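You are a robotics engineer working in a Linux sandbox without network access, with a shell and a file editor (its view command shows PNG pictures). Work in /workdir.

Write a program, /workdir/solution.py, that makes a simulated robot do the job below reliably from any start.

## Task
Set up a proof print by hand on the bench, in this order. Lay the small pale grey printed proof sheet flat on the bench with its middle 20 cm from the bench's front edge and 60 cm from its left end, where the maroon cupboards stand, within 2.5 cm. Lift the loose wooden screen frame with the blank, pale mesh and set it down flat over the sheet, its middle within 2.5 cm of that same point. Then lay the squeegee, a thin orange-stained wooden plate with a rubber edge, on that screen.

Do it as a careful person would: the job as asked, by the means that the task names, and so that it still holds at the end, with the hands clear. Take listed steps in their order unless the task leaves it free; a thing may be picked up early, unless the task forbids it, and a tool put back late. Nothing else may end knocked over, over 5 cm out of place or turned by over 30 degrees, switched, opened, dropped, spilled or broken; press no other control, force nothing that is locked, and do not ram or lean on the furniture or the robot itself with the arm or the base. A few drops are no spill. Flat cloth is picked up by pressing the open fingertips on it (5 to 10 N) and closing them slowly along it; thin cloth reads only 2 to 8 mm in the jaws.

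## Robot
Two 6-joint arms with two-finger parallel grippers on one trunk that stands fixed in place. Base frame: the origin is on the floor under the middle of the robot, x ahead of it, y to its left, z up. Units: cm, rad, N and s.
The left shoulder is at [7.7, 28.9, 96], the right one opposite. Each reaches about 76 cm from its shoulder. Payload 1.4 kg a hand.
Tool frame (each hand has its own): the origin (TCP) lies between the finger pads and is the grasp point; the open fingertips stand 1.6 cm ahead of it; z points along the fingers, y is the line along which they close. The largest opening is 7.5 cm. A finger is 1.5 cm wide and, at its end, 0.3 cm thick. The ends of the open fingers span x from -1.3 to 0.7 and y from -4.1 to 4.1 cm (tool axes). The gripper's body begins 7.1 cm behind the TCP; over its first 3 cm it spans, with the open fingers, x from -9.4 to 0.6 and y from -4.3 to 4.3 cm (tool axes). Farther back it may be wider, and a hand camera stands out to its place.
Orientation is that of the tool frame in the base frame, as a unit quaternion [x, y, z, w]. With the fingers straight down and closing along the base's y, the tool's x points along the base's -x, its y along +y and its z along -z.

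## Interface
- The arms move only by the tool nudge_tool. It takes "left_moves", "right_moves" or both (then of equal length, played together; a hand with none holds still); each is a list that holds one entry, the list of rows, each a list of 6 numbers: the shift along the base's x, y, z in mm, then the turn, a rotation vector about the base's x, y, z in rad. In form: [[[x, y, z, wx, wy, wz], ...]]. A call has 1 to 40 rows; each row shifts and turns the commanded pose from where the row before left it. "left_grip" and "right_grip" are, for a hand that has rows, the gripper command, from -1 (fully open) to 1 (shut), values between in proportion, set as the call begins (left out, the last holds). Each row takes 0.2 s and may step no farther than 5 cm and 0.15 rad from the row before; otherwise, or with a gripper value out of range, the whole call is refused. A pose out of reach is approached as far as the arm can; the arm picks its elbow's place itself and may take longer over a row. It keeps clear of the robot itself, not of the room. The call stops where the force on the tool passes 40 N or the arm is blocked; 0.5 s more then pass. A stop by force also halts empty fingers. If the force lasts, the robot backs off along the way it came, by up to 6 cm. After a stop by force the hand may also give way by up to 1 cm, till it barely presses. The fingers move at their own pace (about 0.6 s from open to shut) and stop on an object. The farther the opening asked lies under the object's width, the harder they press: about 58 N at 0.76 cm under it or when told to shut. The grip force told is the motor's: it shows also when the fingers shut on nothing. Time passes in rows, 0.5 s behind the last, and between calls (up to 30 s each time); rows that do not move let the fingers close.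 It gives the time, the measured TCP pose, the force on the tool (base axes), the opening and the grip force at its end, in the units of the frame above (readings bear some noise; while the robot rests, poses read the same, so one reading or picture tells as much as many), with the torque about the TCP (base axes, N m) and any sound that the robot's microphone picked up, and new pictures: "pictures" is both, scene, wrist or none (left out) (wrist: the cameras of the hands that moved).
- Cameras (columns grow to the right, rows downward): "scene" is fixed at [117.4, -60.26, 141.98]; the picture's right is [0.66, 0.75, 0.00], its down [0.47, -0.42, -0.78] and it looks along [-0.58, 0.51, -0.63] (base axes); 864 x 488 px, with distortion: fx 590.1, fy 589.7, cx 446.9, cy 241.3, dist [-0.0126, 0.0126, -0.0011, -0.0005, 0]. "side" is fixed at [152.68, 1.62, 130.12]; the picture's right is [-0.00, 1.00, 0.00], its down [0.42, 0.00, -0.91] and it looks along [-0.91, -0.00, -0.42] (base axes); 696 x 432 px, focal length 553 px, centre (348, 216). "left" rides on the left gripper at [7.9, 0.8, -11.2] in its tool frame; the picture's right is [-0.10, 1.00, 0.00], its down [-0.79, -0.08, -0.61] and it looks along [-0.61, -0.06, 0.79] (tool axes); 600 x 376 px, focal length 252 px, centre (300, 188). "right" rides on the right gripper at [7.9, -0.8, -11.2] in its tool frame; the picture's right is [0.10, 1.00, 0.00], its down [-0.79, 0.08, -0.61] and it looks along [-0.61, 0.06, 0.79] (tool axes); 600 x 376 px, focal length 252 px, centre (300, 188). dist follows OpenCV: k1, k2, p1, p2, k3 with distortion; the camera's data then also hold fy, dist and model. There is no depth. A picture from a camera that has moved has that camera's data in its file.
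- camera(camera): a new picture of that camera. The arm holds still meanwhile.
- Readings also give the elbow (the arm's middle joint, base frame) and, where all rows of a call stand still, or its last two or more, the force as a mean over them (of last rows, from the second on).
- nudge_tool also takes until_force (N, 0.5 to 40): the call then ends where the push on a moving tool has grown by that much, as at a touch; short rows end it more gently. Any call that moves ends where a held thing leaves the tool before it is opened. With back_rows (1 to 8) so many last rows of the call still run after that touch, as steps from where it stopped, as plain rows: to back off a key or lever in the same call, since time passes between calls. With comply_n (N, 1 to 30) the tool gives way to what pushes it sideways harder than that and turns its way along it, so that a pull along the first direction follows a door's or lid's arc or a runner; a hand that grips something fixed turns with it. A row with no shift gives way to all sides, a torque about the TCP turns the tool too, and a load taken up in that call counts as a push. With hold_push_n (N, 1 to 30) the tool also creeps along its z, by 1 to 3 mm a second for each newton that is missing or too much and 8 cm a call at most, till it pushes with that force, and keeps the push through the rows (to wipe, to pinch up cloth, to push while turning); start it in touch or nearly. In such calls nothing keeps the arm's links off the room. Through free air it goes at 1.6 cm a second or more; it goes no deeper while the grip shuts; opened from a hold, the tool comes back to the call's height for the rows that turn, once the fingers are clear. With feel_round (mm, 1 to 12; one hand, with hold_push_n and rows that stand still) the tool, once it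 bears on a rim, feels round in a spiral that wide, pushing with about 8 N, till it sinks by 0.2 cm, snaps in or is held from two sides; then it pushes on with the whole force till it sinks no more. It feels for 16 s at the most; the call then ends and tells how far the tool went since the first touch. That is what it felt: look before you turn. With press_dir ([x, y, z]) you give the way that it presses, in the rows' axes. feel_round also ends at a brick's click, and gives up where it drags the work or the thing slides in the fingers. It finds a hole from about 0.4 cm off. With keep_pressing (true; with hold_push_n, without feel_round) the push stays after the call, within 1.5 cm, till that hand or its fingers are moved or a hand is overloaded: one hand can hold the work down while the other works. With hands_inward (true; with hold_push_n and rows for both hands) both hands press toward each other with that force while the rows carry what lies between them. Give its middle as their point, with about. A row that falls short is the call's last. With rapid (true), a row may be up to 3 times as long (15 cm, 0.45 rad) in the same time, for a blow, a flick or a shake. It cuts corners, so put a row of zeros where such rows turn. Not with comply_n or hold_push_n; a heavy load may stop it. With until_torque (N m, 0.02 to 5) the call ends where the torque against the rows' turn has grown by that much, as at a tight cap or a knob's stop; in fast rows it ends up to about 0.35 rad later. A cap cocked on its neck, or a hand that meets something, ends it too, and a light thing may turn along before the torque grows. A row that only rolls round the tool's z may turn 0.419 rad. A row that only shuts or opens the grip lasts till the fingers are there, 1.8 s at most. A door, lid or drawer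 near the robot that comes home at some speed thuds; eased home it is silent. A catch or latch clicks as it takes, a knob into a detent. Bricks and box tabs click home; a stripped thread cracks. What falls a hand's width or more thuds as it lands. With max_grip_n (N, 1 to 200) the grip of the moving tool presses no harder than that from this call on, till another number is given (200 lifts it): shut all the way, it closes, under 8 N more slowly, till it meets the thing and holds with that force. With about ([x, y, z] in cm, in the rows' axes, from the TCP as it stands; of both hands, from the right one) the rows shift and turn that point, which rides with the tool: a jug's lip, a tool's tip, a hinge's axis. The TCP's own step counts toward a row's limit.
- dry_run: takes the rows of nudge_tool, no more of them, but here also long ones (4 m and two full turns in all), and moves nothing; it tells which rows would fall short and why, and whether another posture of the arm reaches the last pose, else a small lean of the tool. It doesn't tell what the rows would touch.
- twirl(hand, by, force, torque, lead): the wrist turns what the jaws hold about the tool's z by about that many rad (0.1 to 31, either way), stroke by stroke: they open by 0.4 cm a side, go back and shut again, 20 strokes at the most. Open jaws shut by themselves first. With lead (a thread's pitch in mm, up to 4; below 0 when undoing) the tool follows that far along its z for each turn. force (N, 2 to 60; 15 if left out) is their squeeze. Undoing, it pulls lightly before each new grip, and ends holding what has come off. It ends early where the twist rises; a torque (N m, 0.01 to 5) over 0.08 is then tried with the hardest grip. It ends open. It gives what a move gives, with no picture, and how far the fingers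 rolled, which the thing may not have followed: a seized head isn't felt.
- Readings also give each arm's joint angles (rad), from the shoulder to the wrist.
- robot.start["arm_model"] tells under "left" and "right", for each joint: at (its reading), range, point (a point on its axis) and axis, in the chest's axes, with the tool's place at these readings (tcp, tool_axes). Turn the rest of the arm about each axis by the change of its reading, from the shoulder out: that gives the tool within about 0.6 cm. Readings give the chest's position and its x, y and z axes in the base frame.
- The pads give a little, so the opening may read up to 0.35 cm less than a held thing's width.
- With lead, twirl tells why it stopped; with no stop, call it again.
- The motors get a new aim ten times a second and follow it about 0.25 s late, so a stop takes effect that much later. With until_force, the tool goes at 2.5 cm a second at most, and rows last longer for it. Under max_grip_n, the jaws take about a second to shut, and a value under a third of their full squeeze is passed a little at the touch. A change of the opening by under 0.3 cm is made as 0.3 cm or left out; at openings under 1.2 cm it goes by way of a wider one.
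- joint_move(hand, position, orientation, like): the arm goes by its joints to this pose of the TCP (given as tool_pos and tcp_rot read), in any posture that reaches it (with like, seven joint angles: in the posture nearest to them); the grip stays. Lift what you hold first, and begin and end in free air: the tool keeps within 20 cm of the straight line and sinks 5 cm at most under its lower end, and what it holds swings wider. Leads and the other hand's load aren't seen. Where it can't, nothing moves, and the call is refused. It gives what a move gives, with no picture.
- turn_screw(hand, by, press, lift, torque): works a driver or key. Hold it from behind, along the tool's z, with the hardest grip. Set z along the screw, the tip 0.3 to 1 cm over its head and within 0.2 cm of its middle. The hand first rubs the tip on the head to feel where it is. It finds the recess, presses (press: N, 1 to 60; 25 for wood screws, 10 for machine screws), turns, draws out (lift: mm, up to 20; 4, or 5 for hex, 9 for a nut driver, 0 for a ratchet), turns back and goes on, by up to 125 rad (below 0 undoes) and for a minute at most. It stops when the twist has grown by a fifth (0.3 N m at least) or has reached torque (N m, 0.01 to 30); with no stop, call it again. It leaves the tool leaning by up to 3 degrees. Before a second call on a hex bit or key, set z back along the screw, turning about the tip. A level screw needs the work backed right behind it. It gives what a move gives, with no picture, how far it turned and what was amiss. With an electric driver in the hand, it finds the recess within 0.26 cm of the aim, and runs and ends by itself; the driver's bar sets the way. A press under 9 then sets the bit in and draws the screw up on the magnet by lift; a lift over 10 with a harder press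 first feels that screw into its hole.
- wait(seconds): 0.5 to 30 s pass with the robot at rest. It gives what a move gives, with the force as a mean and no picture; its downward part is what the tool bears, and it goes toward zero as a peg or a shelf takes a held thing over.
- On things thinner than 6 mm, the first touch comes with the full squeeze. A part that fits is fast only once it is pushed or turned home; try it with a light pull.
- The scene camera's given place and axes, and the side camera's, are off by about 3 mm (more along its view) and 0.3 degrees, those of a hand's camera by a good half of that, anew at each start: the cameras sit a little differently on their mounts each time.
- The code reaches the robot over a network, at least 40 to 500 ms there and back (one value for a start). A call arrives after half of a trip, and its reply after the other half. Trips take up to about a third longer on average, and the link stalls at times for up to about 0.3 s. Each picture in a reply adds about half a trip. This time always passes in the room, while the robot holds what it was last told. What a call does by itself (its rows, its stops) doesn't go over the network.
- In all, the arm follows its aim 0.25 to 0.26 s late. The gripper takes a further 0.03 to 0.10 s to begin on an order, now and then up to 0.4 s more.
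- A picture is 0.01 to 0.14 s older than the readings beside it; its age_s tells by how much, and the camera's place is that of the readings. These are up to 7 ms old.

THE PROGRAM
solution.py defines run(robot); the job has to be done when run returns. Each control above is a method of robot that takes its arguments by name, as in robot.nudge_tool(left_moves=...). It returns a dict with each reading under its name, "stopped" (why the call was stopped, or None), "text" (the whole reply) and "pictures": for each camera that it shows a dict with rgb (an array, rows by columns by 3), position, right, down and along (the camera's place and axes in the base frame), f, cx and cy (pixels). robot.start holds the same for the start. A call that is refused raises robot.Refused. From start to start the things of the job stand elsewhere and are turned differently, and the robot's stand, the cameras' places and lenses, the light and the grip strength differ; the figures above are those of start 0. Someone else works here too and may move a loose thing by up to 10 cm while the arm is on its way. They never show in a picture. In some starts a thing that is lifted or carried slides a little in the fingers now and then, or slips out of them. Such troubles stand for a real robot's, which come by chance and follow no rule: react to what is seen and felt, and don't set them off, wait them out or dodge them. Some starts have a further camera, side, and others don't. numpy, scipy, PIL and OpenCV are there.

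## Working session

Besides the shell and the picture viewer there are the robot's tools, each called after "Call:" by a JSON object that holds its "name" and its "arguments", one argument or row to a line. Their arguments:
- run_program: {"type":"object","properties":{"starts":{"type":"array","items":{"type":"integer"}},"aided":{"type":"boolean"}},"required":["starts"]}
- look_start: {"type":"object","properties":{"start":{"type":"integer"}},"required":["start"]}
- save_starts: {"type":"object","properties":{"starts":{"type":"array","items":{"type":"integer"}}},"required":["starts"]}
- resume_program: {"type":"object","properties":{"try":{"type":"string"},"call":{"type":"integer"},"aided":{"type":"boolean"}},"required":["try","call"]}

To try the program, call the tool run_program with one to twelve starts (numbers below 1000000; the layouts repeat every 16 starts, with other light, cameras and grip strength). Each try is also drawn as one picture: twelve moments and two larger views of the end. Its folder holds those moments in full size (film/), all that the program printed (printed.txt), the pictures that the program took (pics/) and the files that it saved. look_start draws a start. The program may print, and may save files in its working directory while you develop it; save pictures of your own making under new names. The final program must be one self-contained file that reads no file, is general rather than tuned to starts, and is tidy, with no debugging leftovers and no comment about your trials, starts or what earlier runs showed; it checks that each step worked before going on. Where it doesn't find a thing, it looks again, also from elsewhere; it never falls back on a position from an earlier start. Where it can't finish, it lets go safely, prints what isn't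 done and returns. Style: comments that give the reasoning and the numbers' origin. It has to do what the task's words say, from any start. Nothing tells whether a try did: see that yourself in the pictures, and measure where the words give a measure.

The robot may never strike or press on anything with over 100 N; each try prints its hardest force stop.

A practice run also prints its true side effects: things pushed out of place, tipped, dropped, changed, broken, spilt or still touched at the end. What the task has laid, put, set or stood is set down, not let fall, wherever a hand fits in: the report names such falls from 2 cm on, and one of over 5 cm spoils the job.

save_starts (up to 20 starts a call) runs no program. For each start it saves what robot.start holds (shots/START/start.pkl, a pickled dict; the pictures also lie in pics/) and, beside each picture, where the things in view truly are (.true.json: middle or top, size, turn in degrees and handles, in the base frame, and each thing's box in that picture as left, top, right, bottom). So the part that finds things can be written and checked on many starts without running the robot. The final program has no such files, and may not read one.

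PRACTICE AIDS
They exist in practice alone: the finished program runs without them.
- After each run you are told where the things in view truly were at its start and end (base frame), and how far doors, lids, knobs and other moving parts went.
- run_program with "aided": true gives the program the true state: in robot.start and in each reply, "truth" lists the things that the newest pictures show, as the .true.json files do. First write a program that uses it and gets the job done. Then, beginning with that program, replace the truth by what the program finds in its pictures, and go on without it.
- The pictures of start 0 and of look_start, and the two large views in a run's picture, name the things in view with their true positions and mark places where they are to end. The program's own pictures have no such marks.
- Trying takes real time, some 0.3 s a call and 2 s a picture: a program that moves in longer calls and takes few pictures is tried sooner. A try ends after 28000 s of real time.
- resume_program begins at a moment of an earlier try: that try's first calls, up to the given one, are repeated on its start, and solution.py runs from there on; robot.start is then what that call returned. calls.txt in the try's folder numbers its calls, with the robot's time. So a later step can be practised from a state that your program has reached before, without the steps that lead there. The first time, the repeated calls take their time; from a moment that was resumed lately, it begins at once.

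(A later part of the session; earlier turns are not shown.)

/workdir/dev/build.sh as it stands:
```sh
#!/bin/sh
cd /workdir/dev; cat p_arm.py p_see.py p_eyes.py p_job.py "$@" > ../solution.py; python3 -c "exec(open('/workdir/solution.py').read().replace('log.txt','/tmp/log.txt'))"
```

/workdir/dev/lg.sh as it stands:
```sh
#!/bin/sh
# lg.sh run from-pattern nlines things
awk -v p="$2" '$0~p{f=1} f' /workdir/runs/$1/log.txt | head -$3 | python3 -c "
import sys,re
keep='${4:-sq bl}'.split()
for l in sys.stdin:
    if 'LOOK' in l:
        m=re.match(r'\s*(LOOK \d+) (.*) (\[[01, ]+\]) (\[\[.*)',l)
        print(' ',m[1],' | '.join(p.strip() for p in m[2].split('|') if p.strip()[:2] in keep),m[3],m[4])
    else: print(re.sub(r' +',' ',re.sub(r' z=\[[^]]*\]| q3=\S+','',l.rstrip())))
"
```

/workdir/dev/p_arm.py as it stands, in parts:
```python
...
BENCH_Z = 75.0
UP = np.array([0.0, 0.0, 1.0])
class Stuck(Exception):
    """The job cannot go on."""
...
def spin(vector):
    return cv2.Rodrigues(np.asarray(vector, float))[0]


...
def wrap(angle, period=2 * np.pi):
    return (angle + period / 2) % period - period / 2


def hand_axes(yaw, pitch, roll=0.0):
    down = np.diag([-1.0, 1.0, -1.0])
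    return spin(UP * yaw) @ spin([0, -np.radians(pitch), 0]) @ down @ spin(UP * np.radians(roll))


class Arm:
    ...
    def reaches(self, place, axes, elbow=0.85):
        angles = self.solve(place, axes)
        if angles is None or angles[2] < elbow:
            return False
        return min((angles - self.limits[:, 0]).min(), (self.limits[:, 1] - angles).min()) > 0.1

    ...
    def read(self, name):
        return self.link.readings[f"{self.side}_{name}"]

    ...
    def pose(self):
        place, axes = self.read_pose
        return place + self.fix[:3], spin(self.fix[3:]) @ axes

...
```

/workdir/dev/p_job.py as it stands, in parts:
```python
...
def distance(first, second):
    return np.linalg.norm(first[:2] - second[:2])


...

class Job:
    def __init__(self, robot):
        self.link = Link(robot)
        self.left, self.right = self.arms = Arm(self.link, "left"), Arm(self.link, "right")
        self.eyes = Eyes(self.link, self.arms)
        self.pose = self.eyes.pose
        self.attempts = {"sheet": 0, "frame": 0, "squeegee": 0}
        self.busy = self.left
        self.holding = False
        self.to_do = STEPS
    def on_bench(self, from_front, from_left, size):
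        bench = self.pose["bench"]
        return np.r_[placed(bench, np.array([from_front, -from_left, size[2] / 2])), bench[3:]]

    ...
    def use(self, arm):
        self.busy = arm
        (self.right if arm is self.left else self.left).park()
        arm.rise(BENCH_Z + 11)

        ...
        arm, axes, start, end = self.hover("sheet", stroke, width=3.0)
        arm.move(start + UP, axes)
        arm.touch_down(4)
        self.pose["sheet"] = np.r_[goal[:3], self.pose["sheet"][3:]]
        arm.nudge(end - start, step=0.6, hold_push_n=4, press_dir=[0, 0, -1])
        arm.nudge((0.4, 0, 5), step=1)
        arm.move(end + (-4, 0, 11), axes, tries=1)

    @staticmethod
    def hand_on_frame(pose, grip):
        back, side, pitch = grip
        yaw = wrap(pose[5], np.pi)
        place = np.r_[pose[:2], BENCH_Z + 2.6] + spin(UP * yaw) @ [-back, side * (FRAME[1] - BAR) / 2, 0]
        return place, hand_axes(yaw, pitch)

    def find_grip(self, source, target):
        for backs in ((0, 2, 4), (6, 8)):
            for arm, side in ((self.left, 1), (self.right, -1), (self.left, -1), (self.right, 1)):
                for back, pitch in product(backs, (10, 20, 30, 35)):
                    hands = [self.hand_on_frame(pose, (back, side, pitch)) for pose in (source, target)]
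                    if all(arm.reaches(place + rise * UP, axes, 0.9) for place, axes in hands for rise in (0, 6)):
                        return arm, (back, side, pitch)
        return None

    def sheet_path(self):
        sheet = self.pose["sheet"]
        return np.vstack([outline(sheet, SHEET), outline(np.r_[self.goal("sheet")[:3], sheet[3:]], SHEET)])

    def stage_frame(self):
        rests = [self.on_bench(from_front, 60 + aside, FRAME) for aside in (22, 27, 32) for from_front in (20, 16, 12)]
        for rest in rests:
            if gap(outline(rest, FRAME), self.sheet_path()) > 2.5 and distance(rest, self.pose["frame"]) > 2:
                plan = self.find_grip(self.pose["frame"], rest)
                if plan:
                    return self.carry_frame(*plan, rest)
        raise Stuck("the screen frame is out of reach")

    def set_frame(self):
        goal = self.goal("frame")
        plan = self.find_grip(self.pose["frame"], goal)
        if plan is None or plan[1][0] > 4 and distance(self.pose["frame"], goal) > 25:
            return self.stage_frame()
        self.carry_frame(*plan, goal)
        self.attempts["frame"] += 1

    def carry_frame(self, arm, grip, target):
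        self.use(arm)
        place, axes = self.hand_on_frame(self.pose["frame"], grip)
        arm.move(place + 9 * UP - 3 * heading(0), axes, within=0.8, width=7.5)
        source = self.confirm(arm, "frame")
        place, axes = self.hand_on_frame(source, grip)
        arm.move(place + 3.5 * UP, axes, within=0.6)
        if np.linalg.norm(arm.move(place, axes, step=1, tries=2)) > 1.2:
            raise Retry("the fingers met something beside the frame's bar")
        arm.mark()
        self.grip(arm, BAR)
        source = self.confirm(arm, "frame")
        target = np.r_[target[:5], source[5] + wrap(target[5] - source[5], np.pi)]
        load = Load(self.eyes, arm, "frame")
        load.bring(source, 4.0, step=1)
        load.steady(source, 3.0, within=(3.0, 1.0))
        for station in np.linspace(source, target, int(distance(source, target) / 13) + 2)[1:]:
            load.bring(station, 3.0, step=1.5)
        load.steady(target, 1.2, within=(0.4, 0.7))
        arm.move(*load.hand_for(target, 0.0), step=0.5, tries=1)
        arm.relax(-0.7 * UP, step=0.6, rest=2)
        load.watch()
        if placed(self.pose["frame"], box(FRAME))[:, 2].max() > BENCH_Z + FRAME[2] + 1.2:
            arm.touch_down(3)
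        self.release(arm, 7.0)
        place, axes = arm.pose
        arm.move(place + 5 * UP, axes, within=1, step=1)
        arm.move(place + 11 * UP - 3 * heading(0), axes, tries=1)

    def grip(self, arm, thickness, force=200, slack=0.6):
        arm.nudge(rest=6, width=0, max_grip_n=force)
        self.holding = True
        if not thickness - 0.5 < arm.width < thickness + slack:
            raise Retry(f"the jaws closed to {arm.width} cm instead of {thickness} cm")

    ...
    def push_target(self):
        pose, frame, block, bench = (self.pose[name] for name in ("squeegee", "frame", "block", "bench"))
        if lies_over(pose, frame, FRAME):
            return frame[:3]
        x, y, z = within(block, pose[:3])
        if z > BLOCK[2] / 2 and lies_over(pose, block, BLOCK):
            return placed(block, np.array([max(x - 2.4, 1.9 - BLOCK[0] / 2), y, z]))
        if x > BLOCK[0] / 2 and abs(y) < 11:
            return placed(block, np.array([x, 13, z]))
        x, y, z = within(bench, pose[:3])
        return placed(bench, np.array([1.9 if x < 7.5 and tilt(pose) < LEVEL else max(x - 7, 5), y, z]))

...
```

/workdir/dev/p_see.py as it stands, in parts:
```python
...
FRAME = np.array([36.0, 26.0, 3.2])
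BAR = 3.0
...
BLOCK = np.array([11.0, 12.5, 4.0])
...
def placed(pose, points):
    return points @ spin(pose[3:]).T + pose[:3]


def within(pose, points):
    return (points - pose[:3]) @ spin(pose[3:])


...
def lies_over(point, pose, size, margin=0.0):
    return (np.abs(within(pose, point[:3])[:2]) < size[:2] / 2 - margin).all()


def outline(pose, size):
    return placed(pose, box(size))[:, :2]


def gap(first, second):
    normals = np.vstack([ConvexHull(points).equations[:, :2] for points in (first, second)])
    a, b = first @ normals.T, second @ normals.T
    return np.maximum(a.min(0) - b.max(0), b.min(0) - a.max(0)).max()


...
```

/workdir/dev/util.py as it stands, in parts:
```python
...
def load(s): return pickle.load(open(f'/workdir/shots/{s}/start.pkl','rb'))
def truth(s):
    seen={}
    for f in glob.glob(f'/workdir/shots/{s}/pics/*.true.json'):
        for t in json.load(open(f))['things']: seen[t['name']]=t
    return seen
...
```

View /workdir/start0/pics/000_scene.png

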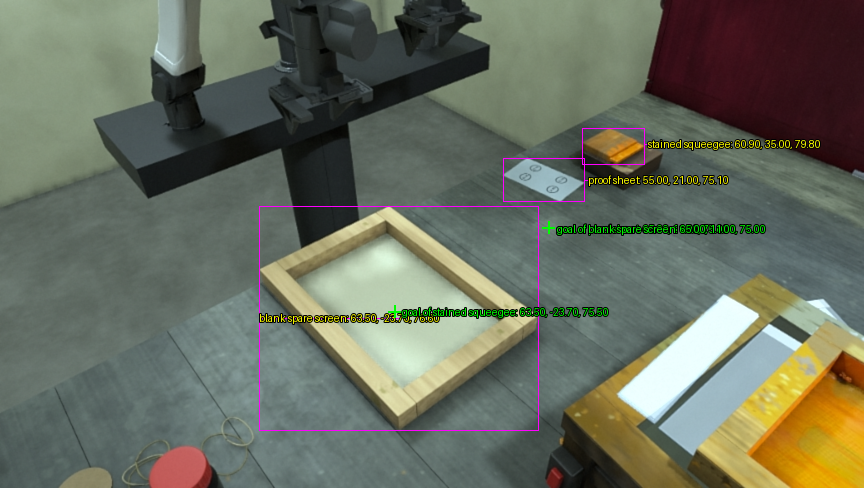

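```bash
cd /workdir/dev && cat t9.py | head -40; cat util.py; ls ../shots | head -50; cat ../shots/0/pics/*scene.true.json | head -60
```

```text
from off import *
L,R=ARMS['left'],ARMS['right']
for p,pi in [((29,44,105),14),((29,44,103),14),((30,44,103),12),((30,52,103),12),((30,-18,103),12),((25,36,100),0)]:
    a=(L if p[1]>0 else R).solve(np.array(p,float),hand_axes(0,pi));print(p,pi,a,(L if p[1]>0 else R).reaches(np.array(p,float),hand_axes(0,pi)))
print(L.limits.T)
for front in (35,40,45):
  for y in (25,30,35,40,45,50,55,60):
    row=[]
    for yaw in (-40,-20,0,20,40):
        ok=[pi for pi in range(44,92,4) if all(L.reaches(np.array([front-2.3,y,75.85])-d*hand_axes(np.radians(yaw),pi,-90)[:,2],hand_axes(np.radians(yaw),pi,-90)) for d in(0,3))]
        row.append(f'{yaw}:{max(ok) if ok else "-"}')
    print(front,y,row)
import pickle,json,glob,numpy as np,cv2
def load(s): return pickle.load(open(f'/workdir/shots/{s}/start.pkl','rb'))
def truth(s):
    seen={}
    for f in glob.glob(f'/workdir/shots/{s}/pics/*.true.json'):
        for t in json.load(open(f))['things']: seen[t['name']]=t
    return seen
def project(p,P):
    P=np.asarray(P,float)-np.asarray(p['position'])
    z=P@np.asarray(p['along']); x=P@np.asarray(p['right'])/z; y=P@np.asarray(p['down'])/z
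    if p.get('dist') is not None:
        k1,k2,p1,p2,k3=p['dist']; r=x*x+y*y; g=1+k1*r+k2*r*r+k3*r**3
        x,y=x*g+2*p1*x*y+p2*(r+2*x*x), y*g+p1*(r+2*y*y)+2*p2*x*y
    u=p['f']*x+p['cx']; v=p.get('fy',p['f'])*y+p['cy']
    return np.stack([np.where(z>0,u,-1e4),np.where(z>0,v,-1e4)],-1)
def top(p,z,x0,x1,y0,y1,res):
    X,Y=np.meshgrid(np.arange(x1,x0,-res),np.arange(y1,y0,-res),indexing='ij')
    uv=project(p,np.stack([X,Y,np.full_like(X,z)],-1)).astype(np.float32)
    return cv2.remap(p['rgb'],uv[...,0],uv[...,1],cv2.INTER_CUBIC)
def save(n,im): cv2.imwrite(f'/workdir/pics/{n}.png',np.ascontiguousarray(im[...,::-1]))
def loadpic(path):
    p=json.load(open(path[:-4]+'.json')); p={k:(np.array(v) if isinstance(v,list) else v) for k,v in p.items()}
    p['rgb']=cv2.imread(path)[...,::-1].copy(); return p
0
1
10
11
12
13
14
15
2
3
4
5
6
7
8
9
{"time_s": 0.0, "things": [{"name": "proof sheet", "centre": [55.0, 21.0, 75.1], "corners": [[62.5, 17.5, 75.0], [61.4, 26.2, 75.0], [47.5, 24.5, 75.0], [48.6, 15.8, 75.0]], "top_z": 75.1, "own_corners": [[47.5, 24.5, 75.0], [48.6, 15.8, 75.0], [62.5, 17.5, 75.0], [61.4, 26.2, 75.0]], "lies_open": 1.0, "box": [503, 158, 584, 201]}, {"name": "front bench strip", "top": [57.5, 7.0, 75.0], "size": [110.0, 25.0], "yaw": -90.0}, {"name": "blank spare screen", "centre": [63.5, -23.7, 76.6], "size": [36.2, 26.0, 3.2], "yaw": 0.0, "tilt": 0, "foot_top_z": [75.0, 78.2], "box": [259, 206, 538, 430]}, {"name": "stained squeegee", "centre": [60.9, 35.0, 79.8], "size": [9.2, 8.9, 1.7], "yaw": -90.0, "tilt": 0, "foot_top_z": [79.0, 80.7], "box": [582, 128, 644, 164]}]}
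```

```bash
cd /workdir/dev && cat off.py; cat > t11.py <<'EOF'
from off import *
import sys
class R: pass
rows=[]
for s in range(16):
    st=load(s); t=truth(s)
    r=R(); r.start=st
    job=Job(r)
    fr=t['blank spare screen']; b=t['front bench strip']; sh=t['proof sheet']
    front=b['top'][0]-12.5
    goal=np.array(sh['centre'])[:2]+(10,-10)
    job.pose['bench']=np.array([front,round((goal[1]+60-71)/5)*5+71,75,0,0,0.])
    job.pose['sheet']=job.goal('sheet')
    out=[]
    for dx,dy in [(0,0),(10,0),(7,7),(7,-7),(0,-10),(0,10),(-7,-7),(-7,7),(-10,0)]:
        res=''
        for dyaw in (-15,0,15):
            p=np.r_[np.array(fr['centre'])+(dx,dy,0),0,0,np.radians(fr['yaw']+dyaw)]
            job.pose['frame']=p
            plan=job.find_grip(p,job.goal('frame'))
            if plan and not (plan[1][0]>4 and distance(p,job.goal('frame'))>25): res+=plan[0].side[0]+str(plan[1][0]); continue
            got=[]
            job.carry_frame=lambda *a: got.append(a)
            try: job.stage_frame(); 
            except Stuck: res+='XX'; continue
            p2=job.find_grip(got[0][2],job.goal('frame'))
            res+='s'+('+' if p2 else '?')
        out.append(res)
    print(s,np.round(fr['centre'][:2]),round(fr['yaw']),job.goal('frame')[:2],' '.join(out),flush=True)
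EOF
time python3 t11.py
```

```text
import sys,os,pickle,glob,time;sys.path.insert(0,'/workdir/dev')
from util import load,save,truth
exec(open('/workdir/dev/p_arm.py').read()); exec(open('/workdir/dev/p_see.py').read())
if os.path.exists('/workdir/dev/p_eyes.py'): exec(open('/workdir/dev/p_eyes.py').read())
np.set_printoptions(suppress=True,precision=2,linewidth=200)
NAMES={'proof sheet':'sheet','blank spare screen':'frame','stained squeegee':'squeegee','wooden offcut':'block'}
def tposes(tr):
    P={}
    for t in tr:
        if t['name']=='front bench strip': P['bench']=np.array([t['top'][0]-12.5,t['top'][1]+64,75,0,0,0.])
        if t['name'] in NAMES:
            n=NAMES[t['name']]
            if n=='sheet':
                c=np.array(t['own_corners']); d=c[3]-c[0]; yaw=np.arctan2(d[1],d[0])
            else: yaw=np.radians(t['yaw']+(0 if n=='frame' else 90))
            P[n]=np.r_[t['centre'],0,0,yaw]
    return P
class FakeRobot: pass
_r=FakeRobot();_r.start=load(0);LINK=Link(_r);ARMS={s:Arm(LINK,s) for s in('left','right')}
def mkview(f):
    d=pickle.load(open(f,'rb'));LINK.readings=d['readings']
    return View(d['pic'],list(ARMS.values()),ARMS.get(d['cam']),np.zeros(6)),tposes(d['truth']),d
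def overlay(v,poses,k=1):
    im=v.picture['rgb'].copy();im[v.free<.5]=im[v.free<.5]*0.6+np.array([0,0,80]);im=cv2.resize(im,None,fx=k,fy=k,interpolation=cv2.INTER_CUBIC)
    for n in poses:
        m=match_edges(v,n,poses,4)
        l,_,_=SHAPES[n].edges(within(poses[n],v.eye()),True)
        if len(l):
            for p in v.pixels(placed(poses[n],l)): cv2.circle(im,tuple(((p+.5)*k).astype(int).tolist()),1,(0,255,255),-1)
        if m:
            for p in m[1]: cv2.circle(im,tuple(((p+.5)*k).astype(int).tolist()),1,(255,0,255),-1)
    return imTraceback (most recent call last):
  File "/workdir/dev/t11.py", line 8, in <module>
    job=Job(r)
        ^^^
NameError: name 'Job' is not defined

real	0m0.425s
user	0m0.493s
sys	0m0.064s
```

```bash
cd /workdir/dev && sed -i "s#^import sys#exec(open('/workdir/dev/p_job.py').read())#" t11.py && time timeout 560 python3 t11.py
```

```text
0 [ 64. -24.] 0 [65. 11.] s?s?s? s?s?s+ s?s?s+ s?s?s+ s?s?s? s?s?s? s?s?s? s?s?s? s?s?s?
1 [54. -8.] 0 [60. 21.] l0l0l0 s+s+s+ l2l0l0 s+s+s+ l4l4s+ l0l0l0 l0l0l0 l0l0l0 l0l0l0
2 [60.  3.] 0 [60. 21.] l0l0l0 XXl8l6 l6l2l0 s+s+s+ l4l2l2 l0l0l0 l0l0l0 l0l0l0 l0l0l0
3 [ 56. -25.] 0 [60. 16.] s+s+s+ s+s+s+ s+s+s+ s+s+s+ s+s+s+ l4l4s+ s+s+s+ l0l0l0 l4s+s+
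4 [ 60. -12.] 0 [55. 21.] s+s+s+ s+s+s+ s+s+s+ s+s+s+ s+s+s+ l2l0l0 l4l4s+ l0l0l0 l0l0l0
5 [ 56. -26.] 0 [60. 11.] r4r4r4 r4r4s+ r4r4r4 r4r4r4 r4r4r4 r4l4r4 r4r4r4 l2l0l2 r4r4r4
6 [ 58. -11.] 0 [55. 11.] l4l2l2 r2r4s+ r0r2l6 r0r0r4 r0r0r0 l0l0l0 l2l2l4 l0l0l0 l0l0l0
7 [ 48. -17.] 0 [55. 16.] l0l0l0 r4r4r4 l0l0l0 r4r4r4 r4r4r4 l0l0l0 l0l0l4 l0l0l0 l0l0l0
8 [ 59. -24.] 0 [60. 16.] s+s+s+ s+s+s+ s+s+s+ s+s+s+ s+s+s+ s+s+s+ s+s+s+ l2l2l2 s+s+s+
9 [ 56. -13.] 0 [60. 16.] l4l2l2 s+s+s+ l6l4l4 s+s+s+ s+s+s+ l0l0l0 l2l2s+ l0l0l0 l0l0l0
10 [ 54. -25.] 0 [55. 16.] r4r4r4 r4r4r4 r4r4r4 r4r4r4 r4r4r4 l2l2l2 r4r4r4 l0l0l0 l4l4r4
11 [60. -4.] 0 [55. 16.] l2l0l0 s+s+XX l8l4l4 r4r4s+ r4r4r4 l0l0l0 l0l0l0 l0l0l0 l0l0l0
12 [ 57. -16.] 0 [55. 21.] s+s+s+ s+s+s+ s+s+s+ s+s+s+ s+s+s+ l0l0l0 s+s+s+ l0l0l0 l0l0l0
13 [60. -2.] 0 [55. 21.] l2l0l0 s+s+XX l6l4l2 s+s+s+ s+l4s+ l0l0l0 l0l0l0 l0l0l0 l0l0l0
14 [ 61. -18.] 0 [55. 16.] r4r4r4 r4s+s+ r4r4s+ r4r4s+ r4r4r4 l4l4l2 r4r4r4 l0l0l0 l2l2l2
15 [ 62. -26.] 0 [60. 11.] r4r4r4 r4s+s+ r4r4s+ r4s+s+ r4r4r4 r4r4r4 r4r4r4 r4r4r4 r4r4r4
real	1m41.087s
user	1m41.176s
sys	0m0.084s
```

```bash
cd /workdir && cat runs/008_start0/printed.txt | head -20; grep -n STEP runs/008_start0/log.txt; ls runs | tail -30; cat > dev/t12.py <<'EOF'
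from off import *
exec(open('/workdir/dev/p_job.py').read())
class R: pass
r=R(); r.start=load(0); job=Job(r)
for front,left in ((45,71),(45,76),(45,81),(40,71),(35,81)):
    job.pose['bench']=np.array([front,left,75,0,0,0.])
    for aside in (22,27,32):
        out=[]
        for ff in (20,16,12):
            rest=job.on_bench(ff,60+aside,FRAME)
            p=job.find_grip(rest,job.goal('frame'))
            out.append(f"{ff}:{p and (p[0].side,p[1])}")
        print(front,left,aside,out)
EOF
cd dev; python3 t12.py
```

```text
sheet miss [-10.  10.]
sheet miss [-0.2  0.2]
frame miss [ -1.5 -34.7]
carry right (0, -1, 30) [ 59. -11.]
frame miss [ -6.3 -22.2]
carry left (4, 1, 35) [65. 11.]
frame miss [-0.6 -0.3]
pitch 72 overhang 3.0500000000000043
010_start21
010_start22
011_start100
011_start101
011_start102
011_start103
011_start104
011_start105
011_start106
011_start107
012_start10
012_start13
012_start14
012_start15
012_start3
012_start5
012_start7
012_start8
013_start10
013_start15
013_start3
013_start5
013_start7
013_start8
014_start10
014_start13
014_start15
014_start3
014_start5
014_start7
45 71 22 ['20:None', "16:('left', (6, 1, 35))", "12:('left', (2, 1, 35))"]
45 71 27 ['20:None', '16:None', "12:('left', (6, 1, 35))"]
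45 71 32 ['20:None', '16:None', '12:None']
45 76 22 ["20:('left', (6, 1, 35))", "16:('left', (2, 1, 35))", "12:('left', (0, 1, 35))"]
45 76 27 ['20:None', "16:('left', (6, 1, 35))", "12:('left', (2, 1, 35))"]
45 76 32 ['20:None', '16:None', "12:('left', (6, 1, 35))"]
45 81 22 ["20:('left', (4, 1, 35))", "16:('left', (0, 1, 35))", "12:('left', (0, 1, 35))"]
45 81 27 ["20:('left', (6, 1, 35))", "16:('left', (2, 1, 35))", "12:('left', (0, 1, 35))"]
45 81 32 ['20:None', "16:('left', (6, 1, 35))", "12:('left', (2, 1, 35))"]
40 71 22 ["20:('left', (4, 1, 35))", "16:('left', (0, 1, 35))", "12:('left', (0, 1, 30))"]
40 71 27 ["20:('right', (4, -1, 35))", "16:('left', (4, 1, 35))", "12:('left', (0, 1, 35))"]
40 71 32 ["20:('right', (4, -1, 35))", "16:('right', (4, -1, 35))", "12:('right', (4, -1, 35))"]
35 81 22 ["20:('left', (0, 1, 20))", "16:('left', (0, 1, 10))", "12:('left', (0, 1, 10))"]
35 81 27 ["20:('left', (0, 1, 30))", "16:('left', (0, 1, 20))", "12:('left', (0, 1, 10))"]
35 81 32 ["20:('left', (0, 1, 35))", "16:('left', (0, 1, 30))", "12:('left', (0, 1, 20))"]
```

```bash
cd /workdir/dev && cp p_job.py p_job_v2.py && python3 - <<'EOF'
s=open('p_job.py').read()
old=s[s.index("    def stage_frame(self):"):s.index("    def set_frame(self):")]
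new='''    def stage_frame(self):
        frame, goal, plans = self.pose["frame"], self.goal("frame"), []
        for aside, from_front in product((22, 27, 32), (20, 16, 12)):
            rest = self.on_bench(from_front, 60 + aside, FRAME)
            if gap(outline(rest, FRAME), self.sheet_path()) > 2.5 and distance(rest, frame) > 2:
                there = self.find_grip(frame, rest)
                onward = there and self.find_grip(rest, goal)
                if onward:
                    plans.append((max(there.back, onward.back), there, rest))
        if not plans:
            raise Stuck("the screen frame is out of reach")
        self.carry_frame(*min(plans, key=lambda plan: plan[0])[1:])

'''
s=s.replace(old,new)
s=s.replace('''    @staticmethod
    def hand_on_frame(pose, grip):
        back, side, pitch = grip
        yaw = wrap(pose[5], np.pi)
        place = np.r_[pose[:2], BENCH_Z + 2.6] + spin(UP * yaw) @ [-back, side * (FRAME[1] - BAR) / 2, 0]
        return place, hand_axes(yaw, pitch)

''','')
s=s.replace('''                    hands = [self.hand_on_frame(pose, (back, side, pitch)) for pose in (source, target)]
                    if all(arm.reaches(place + rise * UP, axes, 0.9) for place, axes in hands for rise in (0, 6)):
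                        return arm, (back, side, pitch)
''','''                    grip = Grip(arm, side, back, pitch)
                    hands = grip.hand(source), grip.hand(target)
                    if all(arm.reaches(place + rise * UP, axes, 0.9) for place, axes in hands for rise in (0, 6)):
                        return grip
''')
s=s.replace('''        plan = self.find_grip(self.pose["frame"], goal)
        if plan is None or plan[1][0] > 4 and distance(self.pose["frame"], goal) > 25:
            return self.stage_frame()
        self.carry_frame(*plan, goal)
''','''        grip = self.find_grip(self.pose["frame"], goal)
        if grip is None or grip.back > 4 and distance(self.pose["frame"], goal) > 25:
            return self.stage_frame()
        self.carry_frame(grip, goal)
''')
s=s.replace('''    def carry_frame(self, arm, grip, target):
        self.use(arm)
        place, axes = self.hand_on_frame(self.pose["frame"], grip)
''','''    def carry_frame(self, grip, target):
        arm = grip.arm
        self.use(arm)
        place, axes = grip.hand(self.pose["frame"])
''')
s=s.replace("self.hand_on_frame(source, grip)","grip.hand(source)")
s=s.replace('''class Job:
''','''class Grip:
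    def __init__(self, arm, side, back, pitch):
        self.arm, self.side, self.back, self.pitch = arm, side, back, pitch

    def hand(self, pose):
        yaw = wrap(pose[5], np.pi)
        offset = spin(UP * yaw) @ [-self.back, self.side * (FRAME[1] - BAR) / 2, 0]
        return np.r_[pose[:2], BENCH_Z + 2.6] + offset, hand_axes(yaw, self.pitch)


class Job:
''')
s=s.replace("1.9 - BLOCK[0] / 2","2.1 - BLOCK[0] / 2")
open('p_job.py','w').write(s)
EOF
cat > p_over.py <<'EOF'

_target = Job.push_target
def _over(job):
    t = _target(job)
    if not job.__dict__.get('_over_done') and lies_over(job.pose['squeegee'], job.pose['block'], BLOCK):
        b = job.pose['block']; x, y, z = within(b, t)
        seed = int(abs(job.link.robot.start['left_tool_pos'][0]) * 100)
        return placed(b, np.array([-BLOCK[0] / 2 - 0.5 - 4.5 * np.random.default_rng(seed).random(), y, z]))
    return t
Job.push_target = _over
_push = Job.push_squeegee
def push_squeegee(job):
    _push(job); job._over_done = True
Job.push_squeegee = push_squeegee
_pinch = Job.pinch
Job.pinch = lambda job: _pinch(job) if job.__dict__.get('_over_done') else None
EOF
./build.sh p_debug.py p_over.py && echo ok
```

```text
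ok
```

Call:
{"name": "run_program", "arguments": {
  "starts": [0,4,9,12],
  "aided": true
}}

```text
start 0: the program ran to its end; ended at 485 s after 484 calls; force stops 0; side effects: none; picture: runs/015_start0/film.png
truly, at the start (base frame, cm): proof sheet middle [55.0, 21.0, 75.1], its own corners [[47.5, 24.5, 75.0], [48.6, 15.8, 75.0], [62.5, 17.5, 75.0], [61.4, 26.2, 75.0]], 100% lying open; front bench strip top [57.5, 7.0, 75.0], turned -90.0 degrees; blank spare screen middle [63.5, -23.7, 76.6], turned 0.0 degrees; stained squeegee middle [60.9, 35.0, 79.8], turned -90.0 degrees
truly, at the end (base frame, cm): proof sheet middle [65.3, 11.4, 75.0], its own corners [[57.9, 15.1, 75.0], [58.7, 6.3, 75.0], [72.7, 7.7, 75.0], [71.8, 16.5, 75.0]], 100% lying open; front bench strip top [57.5, 7.0, 75.0], turned -90.0 degrees; blank spare screen middle [64.7, 11.4, 76.6], turned 0.0 degrees; stained squeegee middle [50.5, 36.6, 75.8], turned -94.0 degrees; wooden offcut middle [60.4, 35.6, 77.0], turned -94.0 degrees; left bench drawer middle [62.5, 18.5, 59.6], slid to 0.0 (shut 0.0, open 32.0)
truly, parts that move: left bench drawer slides from 0 (shut) to 320 (open) mm: 0 at the start, 0 to 0 on the way, 0 at the end; press lamp switch turns from -12 (shut) to 12 (open) degrees: -12 at the start, -12 to -12 on the way, -12 at the end
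slide_sheet; set_frame; set_frame; push_squeegee 3.4; push_squeegee -3.4; push_squeegee -4.6; push_squeegee -4.5; push_squeegee -4.4; push_squeegee -4.3; push_squeegee -4.3; push_squeegee -4.3; push_squeegee -4.3; push_squeegee -4.3; push_squeegee -4.3; push_squeegee -4.3; push_squeegee -4.3; push_squeegee -4.3; push_squeegee -4.3; push_squeegee -4.3; push_squeegee -4.3; push_squeegee -4.3; push_squeegee -4.3; push_squeegee -4.3; push_squeegee -4.3; Stopped, because too many attempts have failed. Not done: laying the squeegee on the screen.

start 4: the program ran to its end; ended at 572 s after 405 calls; force stops 0; side effects: none; picture: runs/015_start4/film.png
truly, at the start (base frame, cm): proof sheet middle [45.0, 31.0, 75.1], its own corners [[37.5, 34.5, 75.0], [38.6, 25.8, 75.0], [52.5, 27.5, 75.0], [51.4, 36.2, 75.0]], 100% lying open; front bench strip top [47.5, 17.0, 75.0], turned -90.0 degrees; blank spare screen middle [60.3, -11.6, 76.6], turned 0.0 degrees; stained squeegee middle [50.9, 45.0, 79.8], turned -90.0 degrees; rubber band middle [58.2, -42.5, 75.2]; rubber band middle [59.9, -45.1, 75.1]; wooden offcut middle [53.0, 46.0, 77.0], turned -90.0 degrees; rubber band middle [55.0, -51.9, 75.2]
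truly, at the end (base frame, cm): proof sheet middle [55.2, 21.3, 75.0], its own corners [[47.5, 24.5, 75.0], [48.9, 15.8, 75.0], [62.8, 18.1, 75.0], [61.4, 26.7, 75.0]], 100% lying open; front bench strip top [47.5, 17.0, 75.0], turned -90.0 degrees; blank spare screen middle [55.0, 21.0, 76.6], turned 0.0 degrees; stained squeegee middle [41.7, 44.9, 75.8], turned -95.0 degrees; wooden offcut middle [51.7, 45.5, 77.0], turned -95.0 degrees; left bench drawer middle [52.5, 28.5, 59.6], slid to 0.0 (shut 0.0, open 32.0); rubber band middle [58.2, -42.5, 75.2]; rubber band middle [55.0, -51.9, 75.2]; rubber band middle [56.1, -52.9, 75.2]; rubber band middle [59.9, -45.1, 75.1]; rubber band middle [57.1, -52.7, 75.1]; cardboard disc middle [53.8, -59.6, 75.1], turned -90.0 degrees; red jar lid middle [65.8, -50.2, 84.5], turned -90.0 degrees
truly, parts that move: left bench drawer slides from 0 (shut) to 320 (open) mm: 0 at the start, 0 to 0 on the way, 0 at the end; press lamp switch turns from -12 (shut) to 12 (open) degrees: -12 at the start, -12 to -12 on the way, -12 at the end
slide_sheet; set_frame; set_frame; push_squeegee 3.4; Trying again, because the squeegee is not where it was.
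push_squeegee 6.5; push_squeegee -2.8; push_squeegee -4.6; push_squeegee -4.5; push_squeegee -4.5; push_squeegee -4.5; push_squeegee -4.4; push_squeegee -4.3; push_squeegee -4.3; push_squeegee -4.3; push_squeegee -4.3; push_squeegee -4.3; push_squeegee -4.3; push_squeegee -4.3; push_squeegee -4.3; push_squeegee -4.3; push_squeegee -4.3; push_squeegee -4.3; push_squeegee -4.3; push_squeegee -4.3; Stopped, because too many attempts have failed. Not done: laying the squeegee on the screen.

start 9: the program ran to its end; ended at 541 s after 385 calls; force stops 0; side effects: none; picture: runs/015_start9/film.png
truly, at the start (base frame, cm): proof sheet middle [50.0, 26.0, 75.1], its own corners [[42.5, 29.5, 75.0], [43.6, 20.8, 75.0], [57.5, 22.5, 75.0], [56.4, 31.2, 75.0]], 100% lying open; front bench strip top [52.5, 12.0, 75.0], turned -90.0 degrees; blank spare screen middle [56.5, -12.8, 76.6], turned 0.0 degrees; stained squeegee middle [55.9, 40.0, 79.8], turned -90.0 degrees
truly, at the end (base frame, cm): proof sheet middle [60.8, 16.3, 75.0], its own corners [[53.3, 19.8, 75.0], [54.4, 11.1, 75.0], [68.3, 12.9, 75.0], [67.2, 21.6, 75.0]], 100% lying open; front bench strip top [52.5, 12.0, 75.0], turned -90.0 degrees; blank spare screen middle [59.8, 15.8, 76.6], turned 0.0 degrees; stained squeegee middle [44.9, 39.8, 75.8], turned -101.0 degrees; wooden offcut middle [55.1, 40.0, 77.0], turned -101.0 degrees; left bench drawer middle [57.5, 23.5, 59.6], slid to 0.0 (shut 0.0, open 32.0)
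truly, parts that move: left bench drawer slides from 0 (shut) to 320 (open) mm: 0 at the start, 0 to 0 on the way, 0 at the end
slide_sheet; set_frame; push_squeegee 3.4; push_squeegee -2.4; push_squeegee -4.6; push_squeegee -4.4; push_squeegee -4.4; push_squeegee -4.3; push_squeegee -4.3; push_squeegee -4.3; push_squeegee -4.3; Trying again, because the squeegee is not where it was.
push_squeegee -4.6; push_squeegee -4.3; push_squeegee -4.3; push_squeegee -4.3; push_squeegee -4.3; push_squeegee -4.3; push_squeegee -4.3; push_squeegee -4.3; push_squeegee -4.3; push_squeegee -4.3; push_squeegee -4.3; push_squeegee -4.3; push_squeegee -4.3; Stopped, because too many attempts have failed. Not done: laying the squeegee on the screen.

start 12: the program ran to its end; ended at 421 s after 384 calls; force stops 0; side effects: none; picture: runs/015_start12/film.png
truly, at the start (base frame, cm): proof sheet middle [45.0, 31.0, 75.1], its own corners [[37.5, 34.5, 75.0], [38.6, 25.8, 75.0], [52.5, 27.5, 75.0], [51.4, 36.2, 75.0]], 100% lying open; front bench strip top [47.5, 17.0, 75.0], turned -90.0 degrees; blank spare screen middle [56.7, -15.9, 76.6], turned 0.0 degrees; stained squeegee middle [50.9, 45.0, 79.8], turned -90.0 degrees; wooden offcut middle [53.0, 46.0, 77.0], turned -90.0 degrees; left bench drawer middle [52.5, 28.5, 59.6], slid to 0.0 (shut 0.0, open 32.0); rubber band middle [58.2, -42.5, 75.2]
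truly, at the end (base frame, cm): proof sheet middle [55.4, 21.2, 75.0], its own corners [[47.9, 24.7, 75.0], [49.0, 16.0, 75.0], [62.9, 17.7, 75.0], [61.8, 26.4, 75.0]], 100% lying open; front bench strip top [47.5, 17.0, 75.0], turned -90.0 degrees; blank spare screen middle [55.0, 21.0, 76.6], turned 0.0 degrees; stained squeegee middle [41.5, 45.8, 75.8], turned -94.0 degrees; wooden offcut middle [51.5, 45.5, 77.0], turned -94.0 degrees; left bench drawer middle [52.5, 28.5, 59.6], slid to 0.0 (shut 0.0, open 32.0); rubber band middle [58.2, -42.5, 75.2]; rubber band middle [59.9, -45.1, 75.1]; cardboard disc middle [53.8, -59.6, 75.1], turned -90.0 degrees; red jar lid middle [65.8, -50.2, 84.5], turned -90.0 degrees
truly, parts that move: left bench drawer slides from 0 (shut) to 320 (open) mm: 0 at the start, 0 to 0 on the way, 0 at the end
slide_sheet; set_frame; push_squeegee 3.4; Trying again, because the squeegee is not where it was.
push_squeegee 5.8; push_squeegee -2.8; push_squeegee -4.3; push_squeegee -4.2; push_squeegee -4.2; push_squeegee -4.2; push_squeegee -4.2; push_squeegee -4.2; push_squeegee -4.2; push_squeegee -4.2; push_squeegee -4.2; push_squeegee -4.2; push_squeegee -4.2; push_squeegee -4.2; push_squeegee -4.2; push_squeegee -4.2; push_squeegee -4.2; push_squeegee -4.2; push_squeegee -4.2; push_squeegee -4.2; push_squeegee -4.2; Stopped, because too many attempts have failed. Not done: laying the squeegee on the screen.
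```

```bash
cd /workdir/dev && grep -n STEP ../runs/015_start12/log.txt | head -9; ./lg.sh 015_start12 'STEP push_squeegee -2.8' 62 "sq bl"
```

```text
4:STEP slide_sheet
16:STEP set_frame
57:STEP push_squeegee 3.4
65:STEP push_squeegee 5.8
81:STEP push_squeegee -2.8
93:STEP push_squeegee -4.3
105:STEP push_squeegee -4.2
117:STEP push_squeegee -4.2
129:STEP push_squeegee -4.2
STEP push_squeegee -2.8
 103.4 l d=[10.9 -1. -1.6] a=15.7 -> p=[51.19 45.67 90.78] aim-p=[-0.2 -0.2 -1.3] F=[2.0, 0.6, 0.3] w=1.18
  LOOK 24 sq+0.99 [44.4 45.6 77.7][  2. -27.   2.] e[-0.1 -0.  -0.1]t28 | bl+0.89 [52.8 46.  77. ]0 e[-0.1 -0.  -0. ] [1, 1] [[-0.0, -0.4, -0.4, 1.1, 3.3, -0.9]]
 105.2 l d=[ 0.6 -0.4 -6.4] a=1.3 -> p=[51.79 45.59 84.95] aim-p=[-0.4 -0.3 -1.6] F=[3.0, 1.5, 1.6] w=1.18
  LOOK 25 sq+0.98 [44.4 45.6 77.8][  2. -29.   1.] e[-0.1 -0.  -0. ]t28 | bl+0.92 [52.8 45.9 77. ]0 e[-0.1 -0.1 -0. ] [1, 1] [[-0.1, -0.5, -0.4, 1.2, 3.2, -1.0]]
 107.7 l d=[-0. 0. -3.8] a=0.5 -> p=[51.56 45.46 81.07] aim-p=[0.1 0.1 0.1] F=[0.9, 1.1, 1.5] w=1.18
 110.8 l d=[-5.8 0.1 0.1] a=0.3 -> p=[45.45 45.27 80.06] aim-p=[0.4 0.4 1.3] F=[-1.4, -1.7, -0.6] w=1.18
 112.0 l d=[0.3 0.3 1.1] a=1.5 -> p=[45.69 45.51 81.15] aim-p=[0.5 0.5 1.3] F=[3.9, 1.3, -0.9] w=1.18
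 113.1 l d=[ 0.2 -0.5 -0.8] a=1.7 -> p=[46.15 45.43 81.42] aim-p=[0.2 0.1 0.2] F=[-4.2, -1.6, 1.4] w=1.18
 114.8 l d=[0. 0. 5.] a=0.0 -> p=[45.77 45.29 85.16] aim-p=[0.6 0.2 1.5] F=[-0.5, 0.7, -1.7] w=1.18
 116.5 l d=[-10. 0.3 5.8] a=1.9 -> p=[36.32 45.63 91.73] aim-p=[0. 0.2 0.8] F=[3.7, 2.1, -1.3] w=1.18
  LOOK 26 sq+0.98 [42.8 45.6 75.9]0 e[0.  0.  0.1] | bl+0.90 [52.6 45.9 77. ]0 e[-0.1 -0.  -0. ] [1, 1] [[0.2, -0.7, -0.6, 0.7, 3.1, -0.7]]
STEP push_squeegee -4.3
 119.3 l d=[12.9 0.2 -1.3] a=1.0 -> p=[49.05 45.66 90.63] aim-p=[0.4 0.1 0.3] F=[-8.9, -3.3, -2.7] w=3.98
  LOOK 27 sq+0.98 [42.8 45.6 75.9]1 e[0.  0.  0.1] | bl+0.92 [52.6 45.9 77. ]0 e[-0.1  0.  -0. ] [1, 1] [[-0.0, -0.5, -0.4, 1.0, 3.2, -0.8]]
 121.2 l d=[ 0.6 -0.3 -6.2] a=0.6 -> p=[49.68 45.62 85.04] aim-p=[ 0.2 0.1 -0. ] F=[1.3, 0.3, 2.5] w=3.98
  LOOK 28 sq+0.98 [42.8 45.6 75.9]1 e[ 0.  -0.   0.1] | bl+0.92 [52.6 45.9 77. ]0 e[-0.1  0.  -0. ] [1, 1] [[-0.1, -0.5, -0.3, 1.1, 3.3, -0.9]]
 123.6 l d=[-0.2 -0. -3.9] a=0.5 -> p=[49.45 45.55 81.29] aim-p=[-0. 0. -0.1] F=[-3.8, -1.6, 1.7] w=3.98
 126.3 l d=[-4.4 0. -0.1] a=0.2 -> p=[44.71 45.22 79.79] aim-p=[0.3 0.4 1.3] F=[4.6, 1.8, -1.9] w=3.98
 127.8 l d=[0.3 0.4 1.4] a=2.0 -> p=[45.1 45.59 81.33] aim-p=[0.3 0.4 1.2] F=[4.6, 1.4, -1.1] w=3.98
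 128.8 l d=[ 0.4 -0.4 -0.7] a=1.9 -> p=[45.62 45.56 81.54] aim-p=[0.2 0. 0.3] F=[-9.2, -3.4, 1.3] w=3.98
 130.5 l d=[0. 0. 5.] a=0.0 -> p=[45.32 45.37 85.37] aim-p=[0.5 0.2 1.5] F=[-0.7, 0.4, -1.9] w=3.98
 132.2 l d=[-10.3 0.2 5.6] a=1.8 -> p=[35.57 45.65 91.64] aim-p=[-0.1 0.2 0.8] F=[3.5, 2.1, 1.4] w=3.98
  LOOK 29 sq+0.98 [42.8 45.6 75.9]0 e[0.1 0.  0.1] | bl+0.92 [52.5 45.9 77. ]0 e[-0.2 -0.  -0. ] [1, 1] [[0.1, -0.7, -0.6, 0.7, 3.0, -0.7]]
STEP push_squeegee -4.2
 134.6 l d=[13.6 0.2 -1.1] a=1.2 -> p=[49.14 45.75 90.75] aim-p=[0.2 0. 0.3] F=[-9.1, -3.2, -2.6] w=3.98
  LOOK 30 sq+1.00 [42.8 45.6 75.9]1 e[0.1 0.  0.1] | bl+0.93 [52.5 45.9 77. ]0 e[-0.2  0.  -0. ] [1, 1] [[-0.0, -0.4, -0.4, 1.0, 3.3, -0.8]]
 136.5 l d=[ 0.4 -0.4 -6.3] a=0.8 -> p=[49.53 45.7 85.01] aim-p=[ 0.1 -0.1 -0. ] F=[-5.2, -1.4, 1.4] w=3.98
  LOOK 31 sq+0.97 [42.8 45.6 75.9]1 e[ 0.1 -0.   0.1] | bl+0.89 [52.6 45.9 77. ]0 e[-0.1 -0.  -0. ] [1, 1] [[-0.1, -0.5, -0.3, 1.1, 3.2, -0.9]]
 139.0 l d=[-0.1 -0.1 -3.9] a=0.5 -> p=[49.51 45.48 81.21] aim-p=[-0.1 0.1 -0. ] F=[0.3, 1.1, 2.3] w=3.98
 141.8 l d=[-4.5 0.1 -0. ] a=0.3 -> p=[44.71 45.2 80.04] aim-p=[0.2 0.5 1.1] F=[4.6, 2.0, -1.8] w=3.98
 143.1 l d=[0.3 0.4 1.2] a=1.6 -> p=[44.96 45.72 81.09] aim-p=[0.3 0.4 1.3] F=[3.0, 0.7, -1.3] w=3.98
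 144.2 l d=[ 0.4 -0.4 -0.8] a=1.5 -> p=[45.56 45.67 81.41] aim-p=[0.1 0.1 0.2] F=[-4.7, -0.3, 0.6] w=3.98
 145.8 l d=[0. 0. 5.] a=0.0 -> p=[45.2 45.52 85.16] aim-p=[0.5 0.2 1.4] F=[-1.2, 0.1, -2.6] w=3.98
 147.5 l d=[-10.2 0.1 5.8] a=1.7 -> p=[35.55 45.65 91.47] aim-p=[-0.1 0.1 1. ] F=[4.2, 1.4, -0.1] w=3.98
  LOOK 32 sq+0.98 [42.7 45.6 75.9]0 e[0.  0.  0.1] | bl+0.92 [52.4 45.8 77. ]0 e[-0.2 -0.1 -0. ] [1, 1] [[0.2, -0.7, -0.6, 0.7, 3.0, -0.8]]
STEP push_squeegee -4.2
 150.0 l d=[13.5 0.2 -1. ] a=0.9 -> p=[49.09 45.65 90.77] aim-p=[0.2 0.1 0.4] F=[-8.4, -2.9, -2.2] w=3.98
  LOOK 33 sq+0.97 [42.7 45.6 75.9]1 e[-0.   0.   0.1] | bl+0.93 [52.5 45.9 77. ]-1 e[-0.1 -0.  -0. ] [1, 1] [[-0.0, -0.4, -0.4, 1.0, 3.2, -0.8]]
 151.8 l d=[ 0.4 -0.3 -6.3] a=0.7 -> p=[49.56 45.62 85.13] aim-p=[-0.1 0.1 -0.1] F=[-0.9, 0.6, 1.8] w=3.98
  LOOK 34 sq+0.95 [42.7 45.6 75.9]1 e[-0.  -0.   0.1] | bl+0.90 [52.5 45.9 77. ]-1 e[-0.1 -0.  -0. ] [1, 1] [[-0.1, -0.5, -0.3, 1.1, 3.3, -0.9]]
 154.3 l d=[-0.2 0. -4. ] a=0.4 -> p=[49.4 45.57 81.2 ] aim-p=[-0.1 0. -0. ] F=[-0.5, -0.3, 2.1] w=3.98
 157.0 l d=[-4.4 0. -0. ] a=0.2 -> p=[44.65 45.1 79.96] aim-p=[0.3 0.5 1.2] F=[6.7, 2.3, -1.7] w=3.98
 158.5 l d=[0.4 0.5 1.2] a=2.0 -> p=[44.99 45.68 81.23] aim-p=[0.3 0.4 1.2] F=[3.3, 1.0, -1.0] w=3.98
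 159.5 l d=[ 0.4 -0.4 -0.7] a=1.7 -> p=[45.53 45.64 81.42] aim-p=[0.2 0. 0.3] F=[-7.8, -1.3, 0.4] w=3.98
 161.2 l d=[0. 0. 5.] a=0.0 -> p=[45.24 45.48 85.2 ] aim-p=[0.4 0.2 1.5] F=[0.6, 0.3, -3.1] w=3.98
 162.9 l d=[-10.2 0.1 5.8] a=1.8 -> p=[35.53 45.68 91.61] aim-p=[-0. 0.1 0.9] F=[6.6, 3.3, -0.2] w=3.98
  LOOK 35 sq+0.96 [42.7 45.6 75.9]0 e[0.1 0.  0.1] | bl+0.90 [52.4 45.8 77. ]0 e[-0.1 -0.1 -0. ] [1, 1] [[0.2, -0.7, -0.6, 0.7, 3.1, -0.7]]
STEP push_squeegee -4.2
 165.4 l d=[13.5 0.2 -1.1] a=1.2 -> p=[48.94 45.7 90.75] aim-p=[0.3 0.1 0.4] F=[-11.0, -3.6, -3.0] w=3.98
  LOOK 36 sq+0.97 [42.6 45.6 75.9]1 e[0.  0.  0.1] | bl+0.94 [52.4 45.9 77. ]-1 e[-0.1 -0.  -0. ] [1, 1] [[-0.0, -0.4, -0.4, 1.1, 3.3, -0.8]]
 167.2 l d=[ 0.5 -0.3 -6.3] a=0.5 -> p=[49.37 45.66 84.95] aim-p=[0.2 0. 0.1] F=[-8.3, -2.4, 0.9] w=3.98
  LOOK 37 sq+0.98 [42.7 45.6 75.9]0 e[0.1 0.  0.1] | bl+0.88 [52.4 45.8 77. ]-1 e[-0.1 -0.1 -0. ] [1, 1] [[-0.1, -0.5, -0.3, 1.1, 3.3, -0.9]]
 169.7 l d=[-0.1 -0. -3.8] a=0.4 -> p=[49.48 45.68 81.3 ] aim-p=[-0.2 -0.1 -0.1] F=[-0.2, 0.6, 2.4] w=3.98
 172.6 l d=[-4.4 -0.1 -0.1] a=0.3 -> p=[44.66 45.08 79.94] aim-p=[0.2 0.5 1.2] F=[5.3, 0.8, -1.0] w=3.98
 174.0 l d=[0.4 0.5 1.3] a=2.0 -> p=[44.87 45.6 80.95] aim-p=[0.3 0.5 1.4] F=[-0.8, -0.9, -2.5] w=3.98
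 174.9 l d=[0.2 0. 0.3] a=0.5 -> p=[44.99 45.63 81.19] aim-p=[0.4 0.4 1.4] F=[-2.8, -0.3, -3.1] w=3.98
 176.2 l d=[ 0.3 -0.4 -0.9] a=2.4 -> p=[45.71 45.69 81.52] aim-p=[-0. -0.1 0.2] F=[-3.7, -1.9, 1.2] w=3.98
 177.8 l d=[0. 0. 5.] a=0.0 -> p=[45.38 45.53 85.24] aim-p=[0.3 0.1 1.5] F=[-2.8, -0.2, -1.9] w=3.98
 179.5 l d=[-10.3 0.1 5.8] a=1.8 -> p=[35.56 45.68 91.57] aim-p=[-0.2 0. 0.9] F=[5.7, 2.4, 0.8] w=3.98
  LOOK 38 sq+0.97 [42.6 45.6 75.9]-1 e[ 0.1 -0.1  0.1] | bl+0.91 [52.3 45.8 77. ]-1 e[-0.2 -0.1 -0. ] [1, 1] [[0.2, -0.7, -0.6, 0.7, 3.0, -0.7]]
STEP push_squeegee -4.2
```

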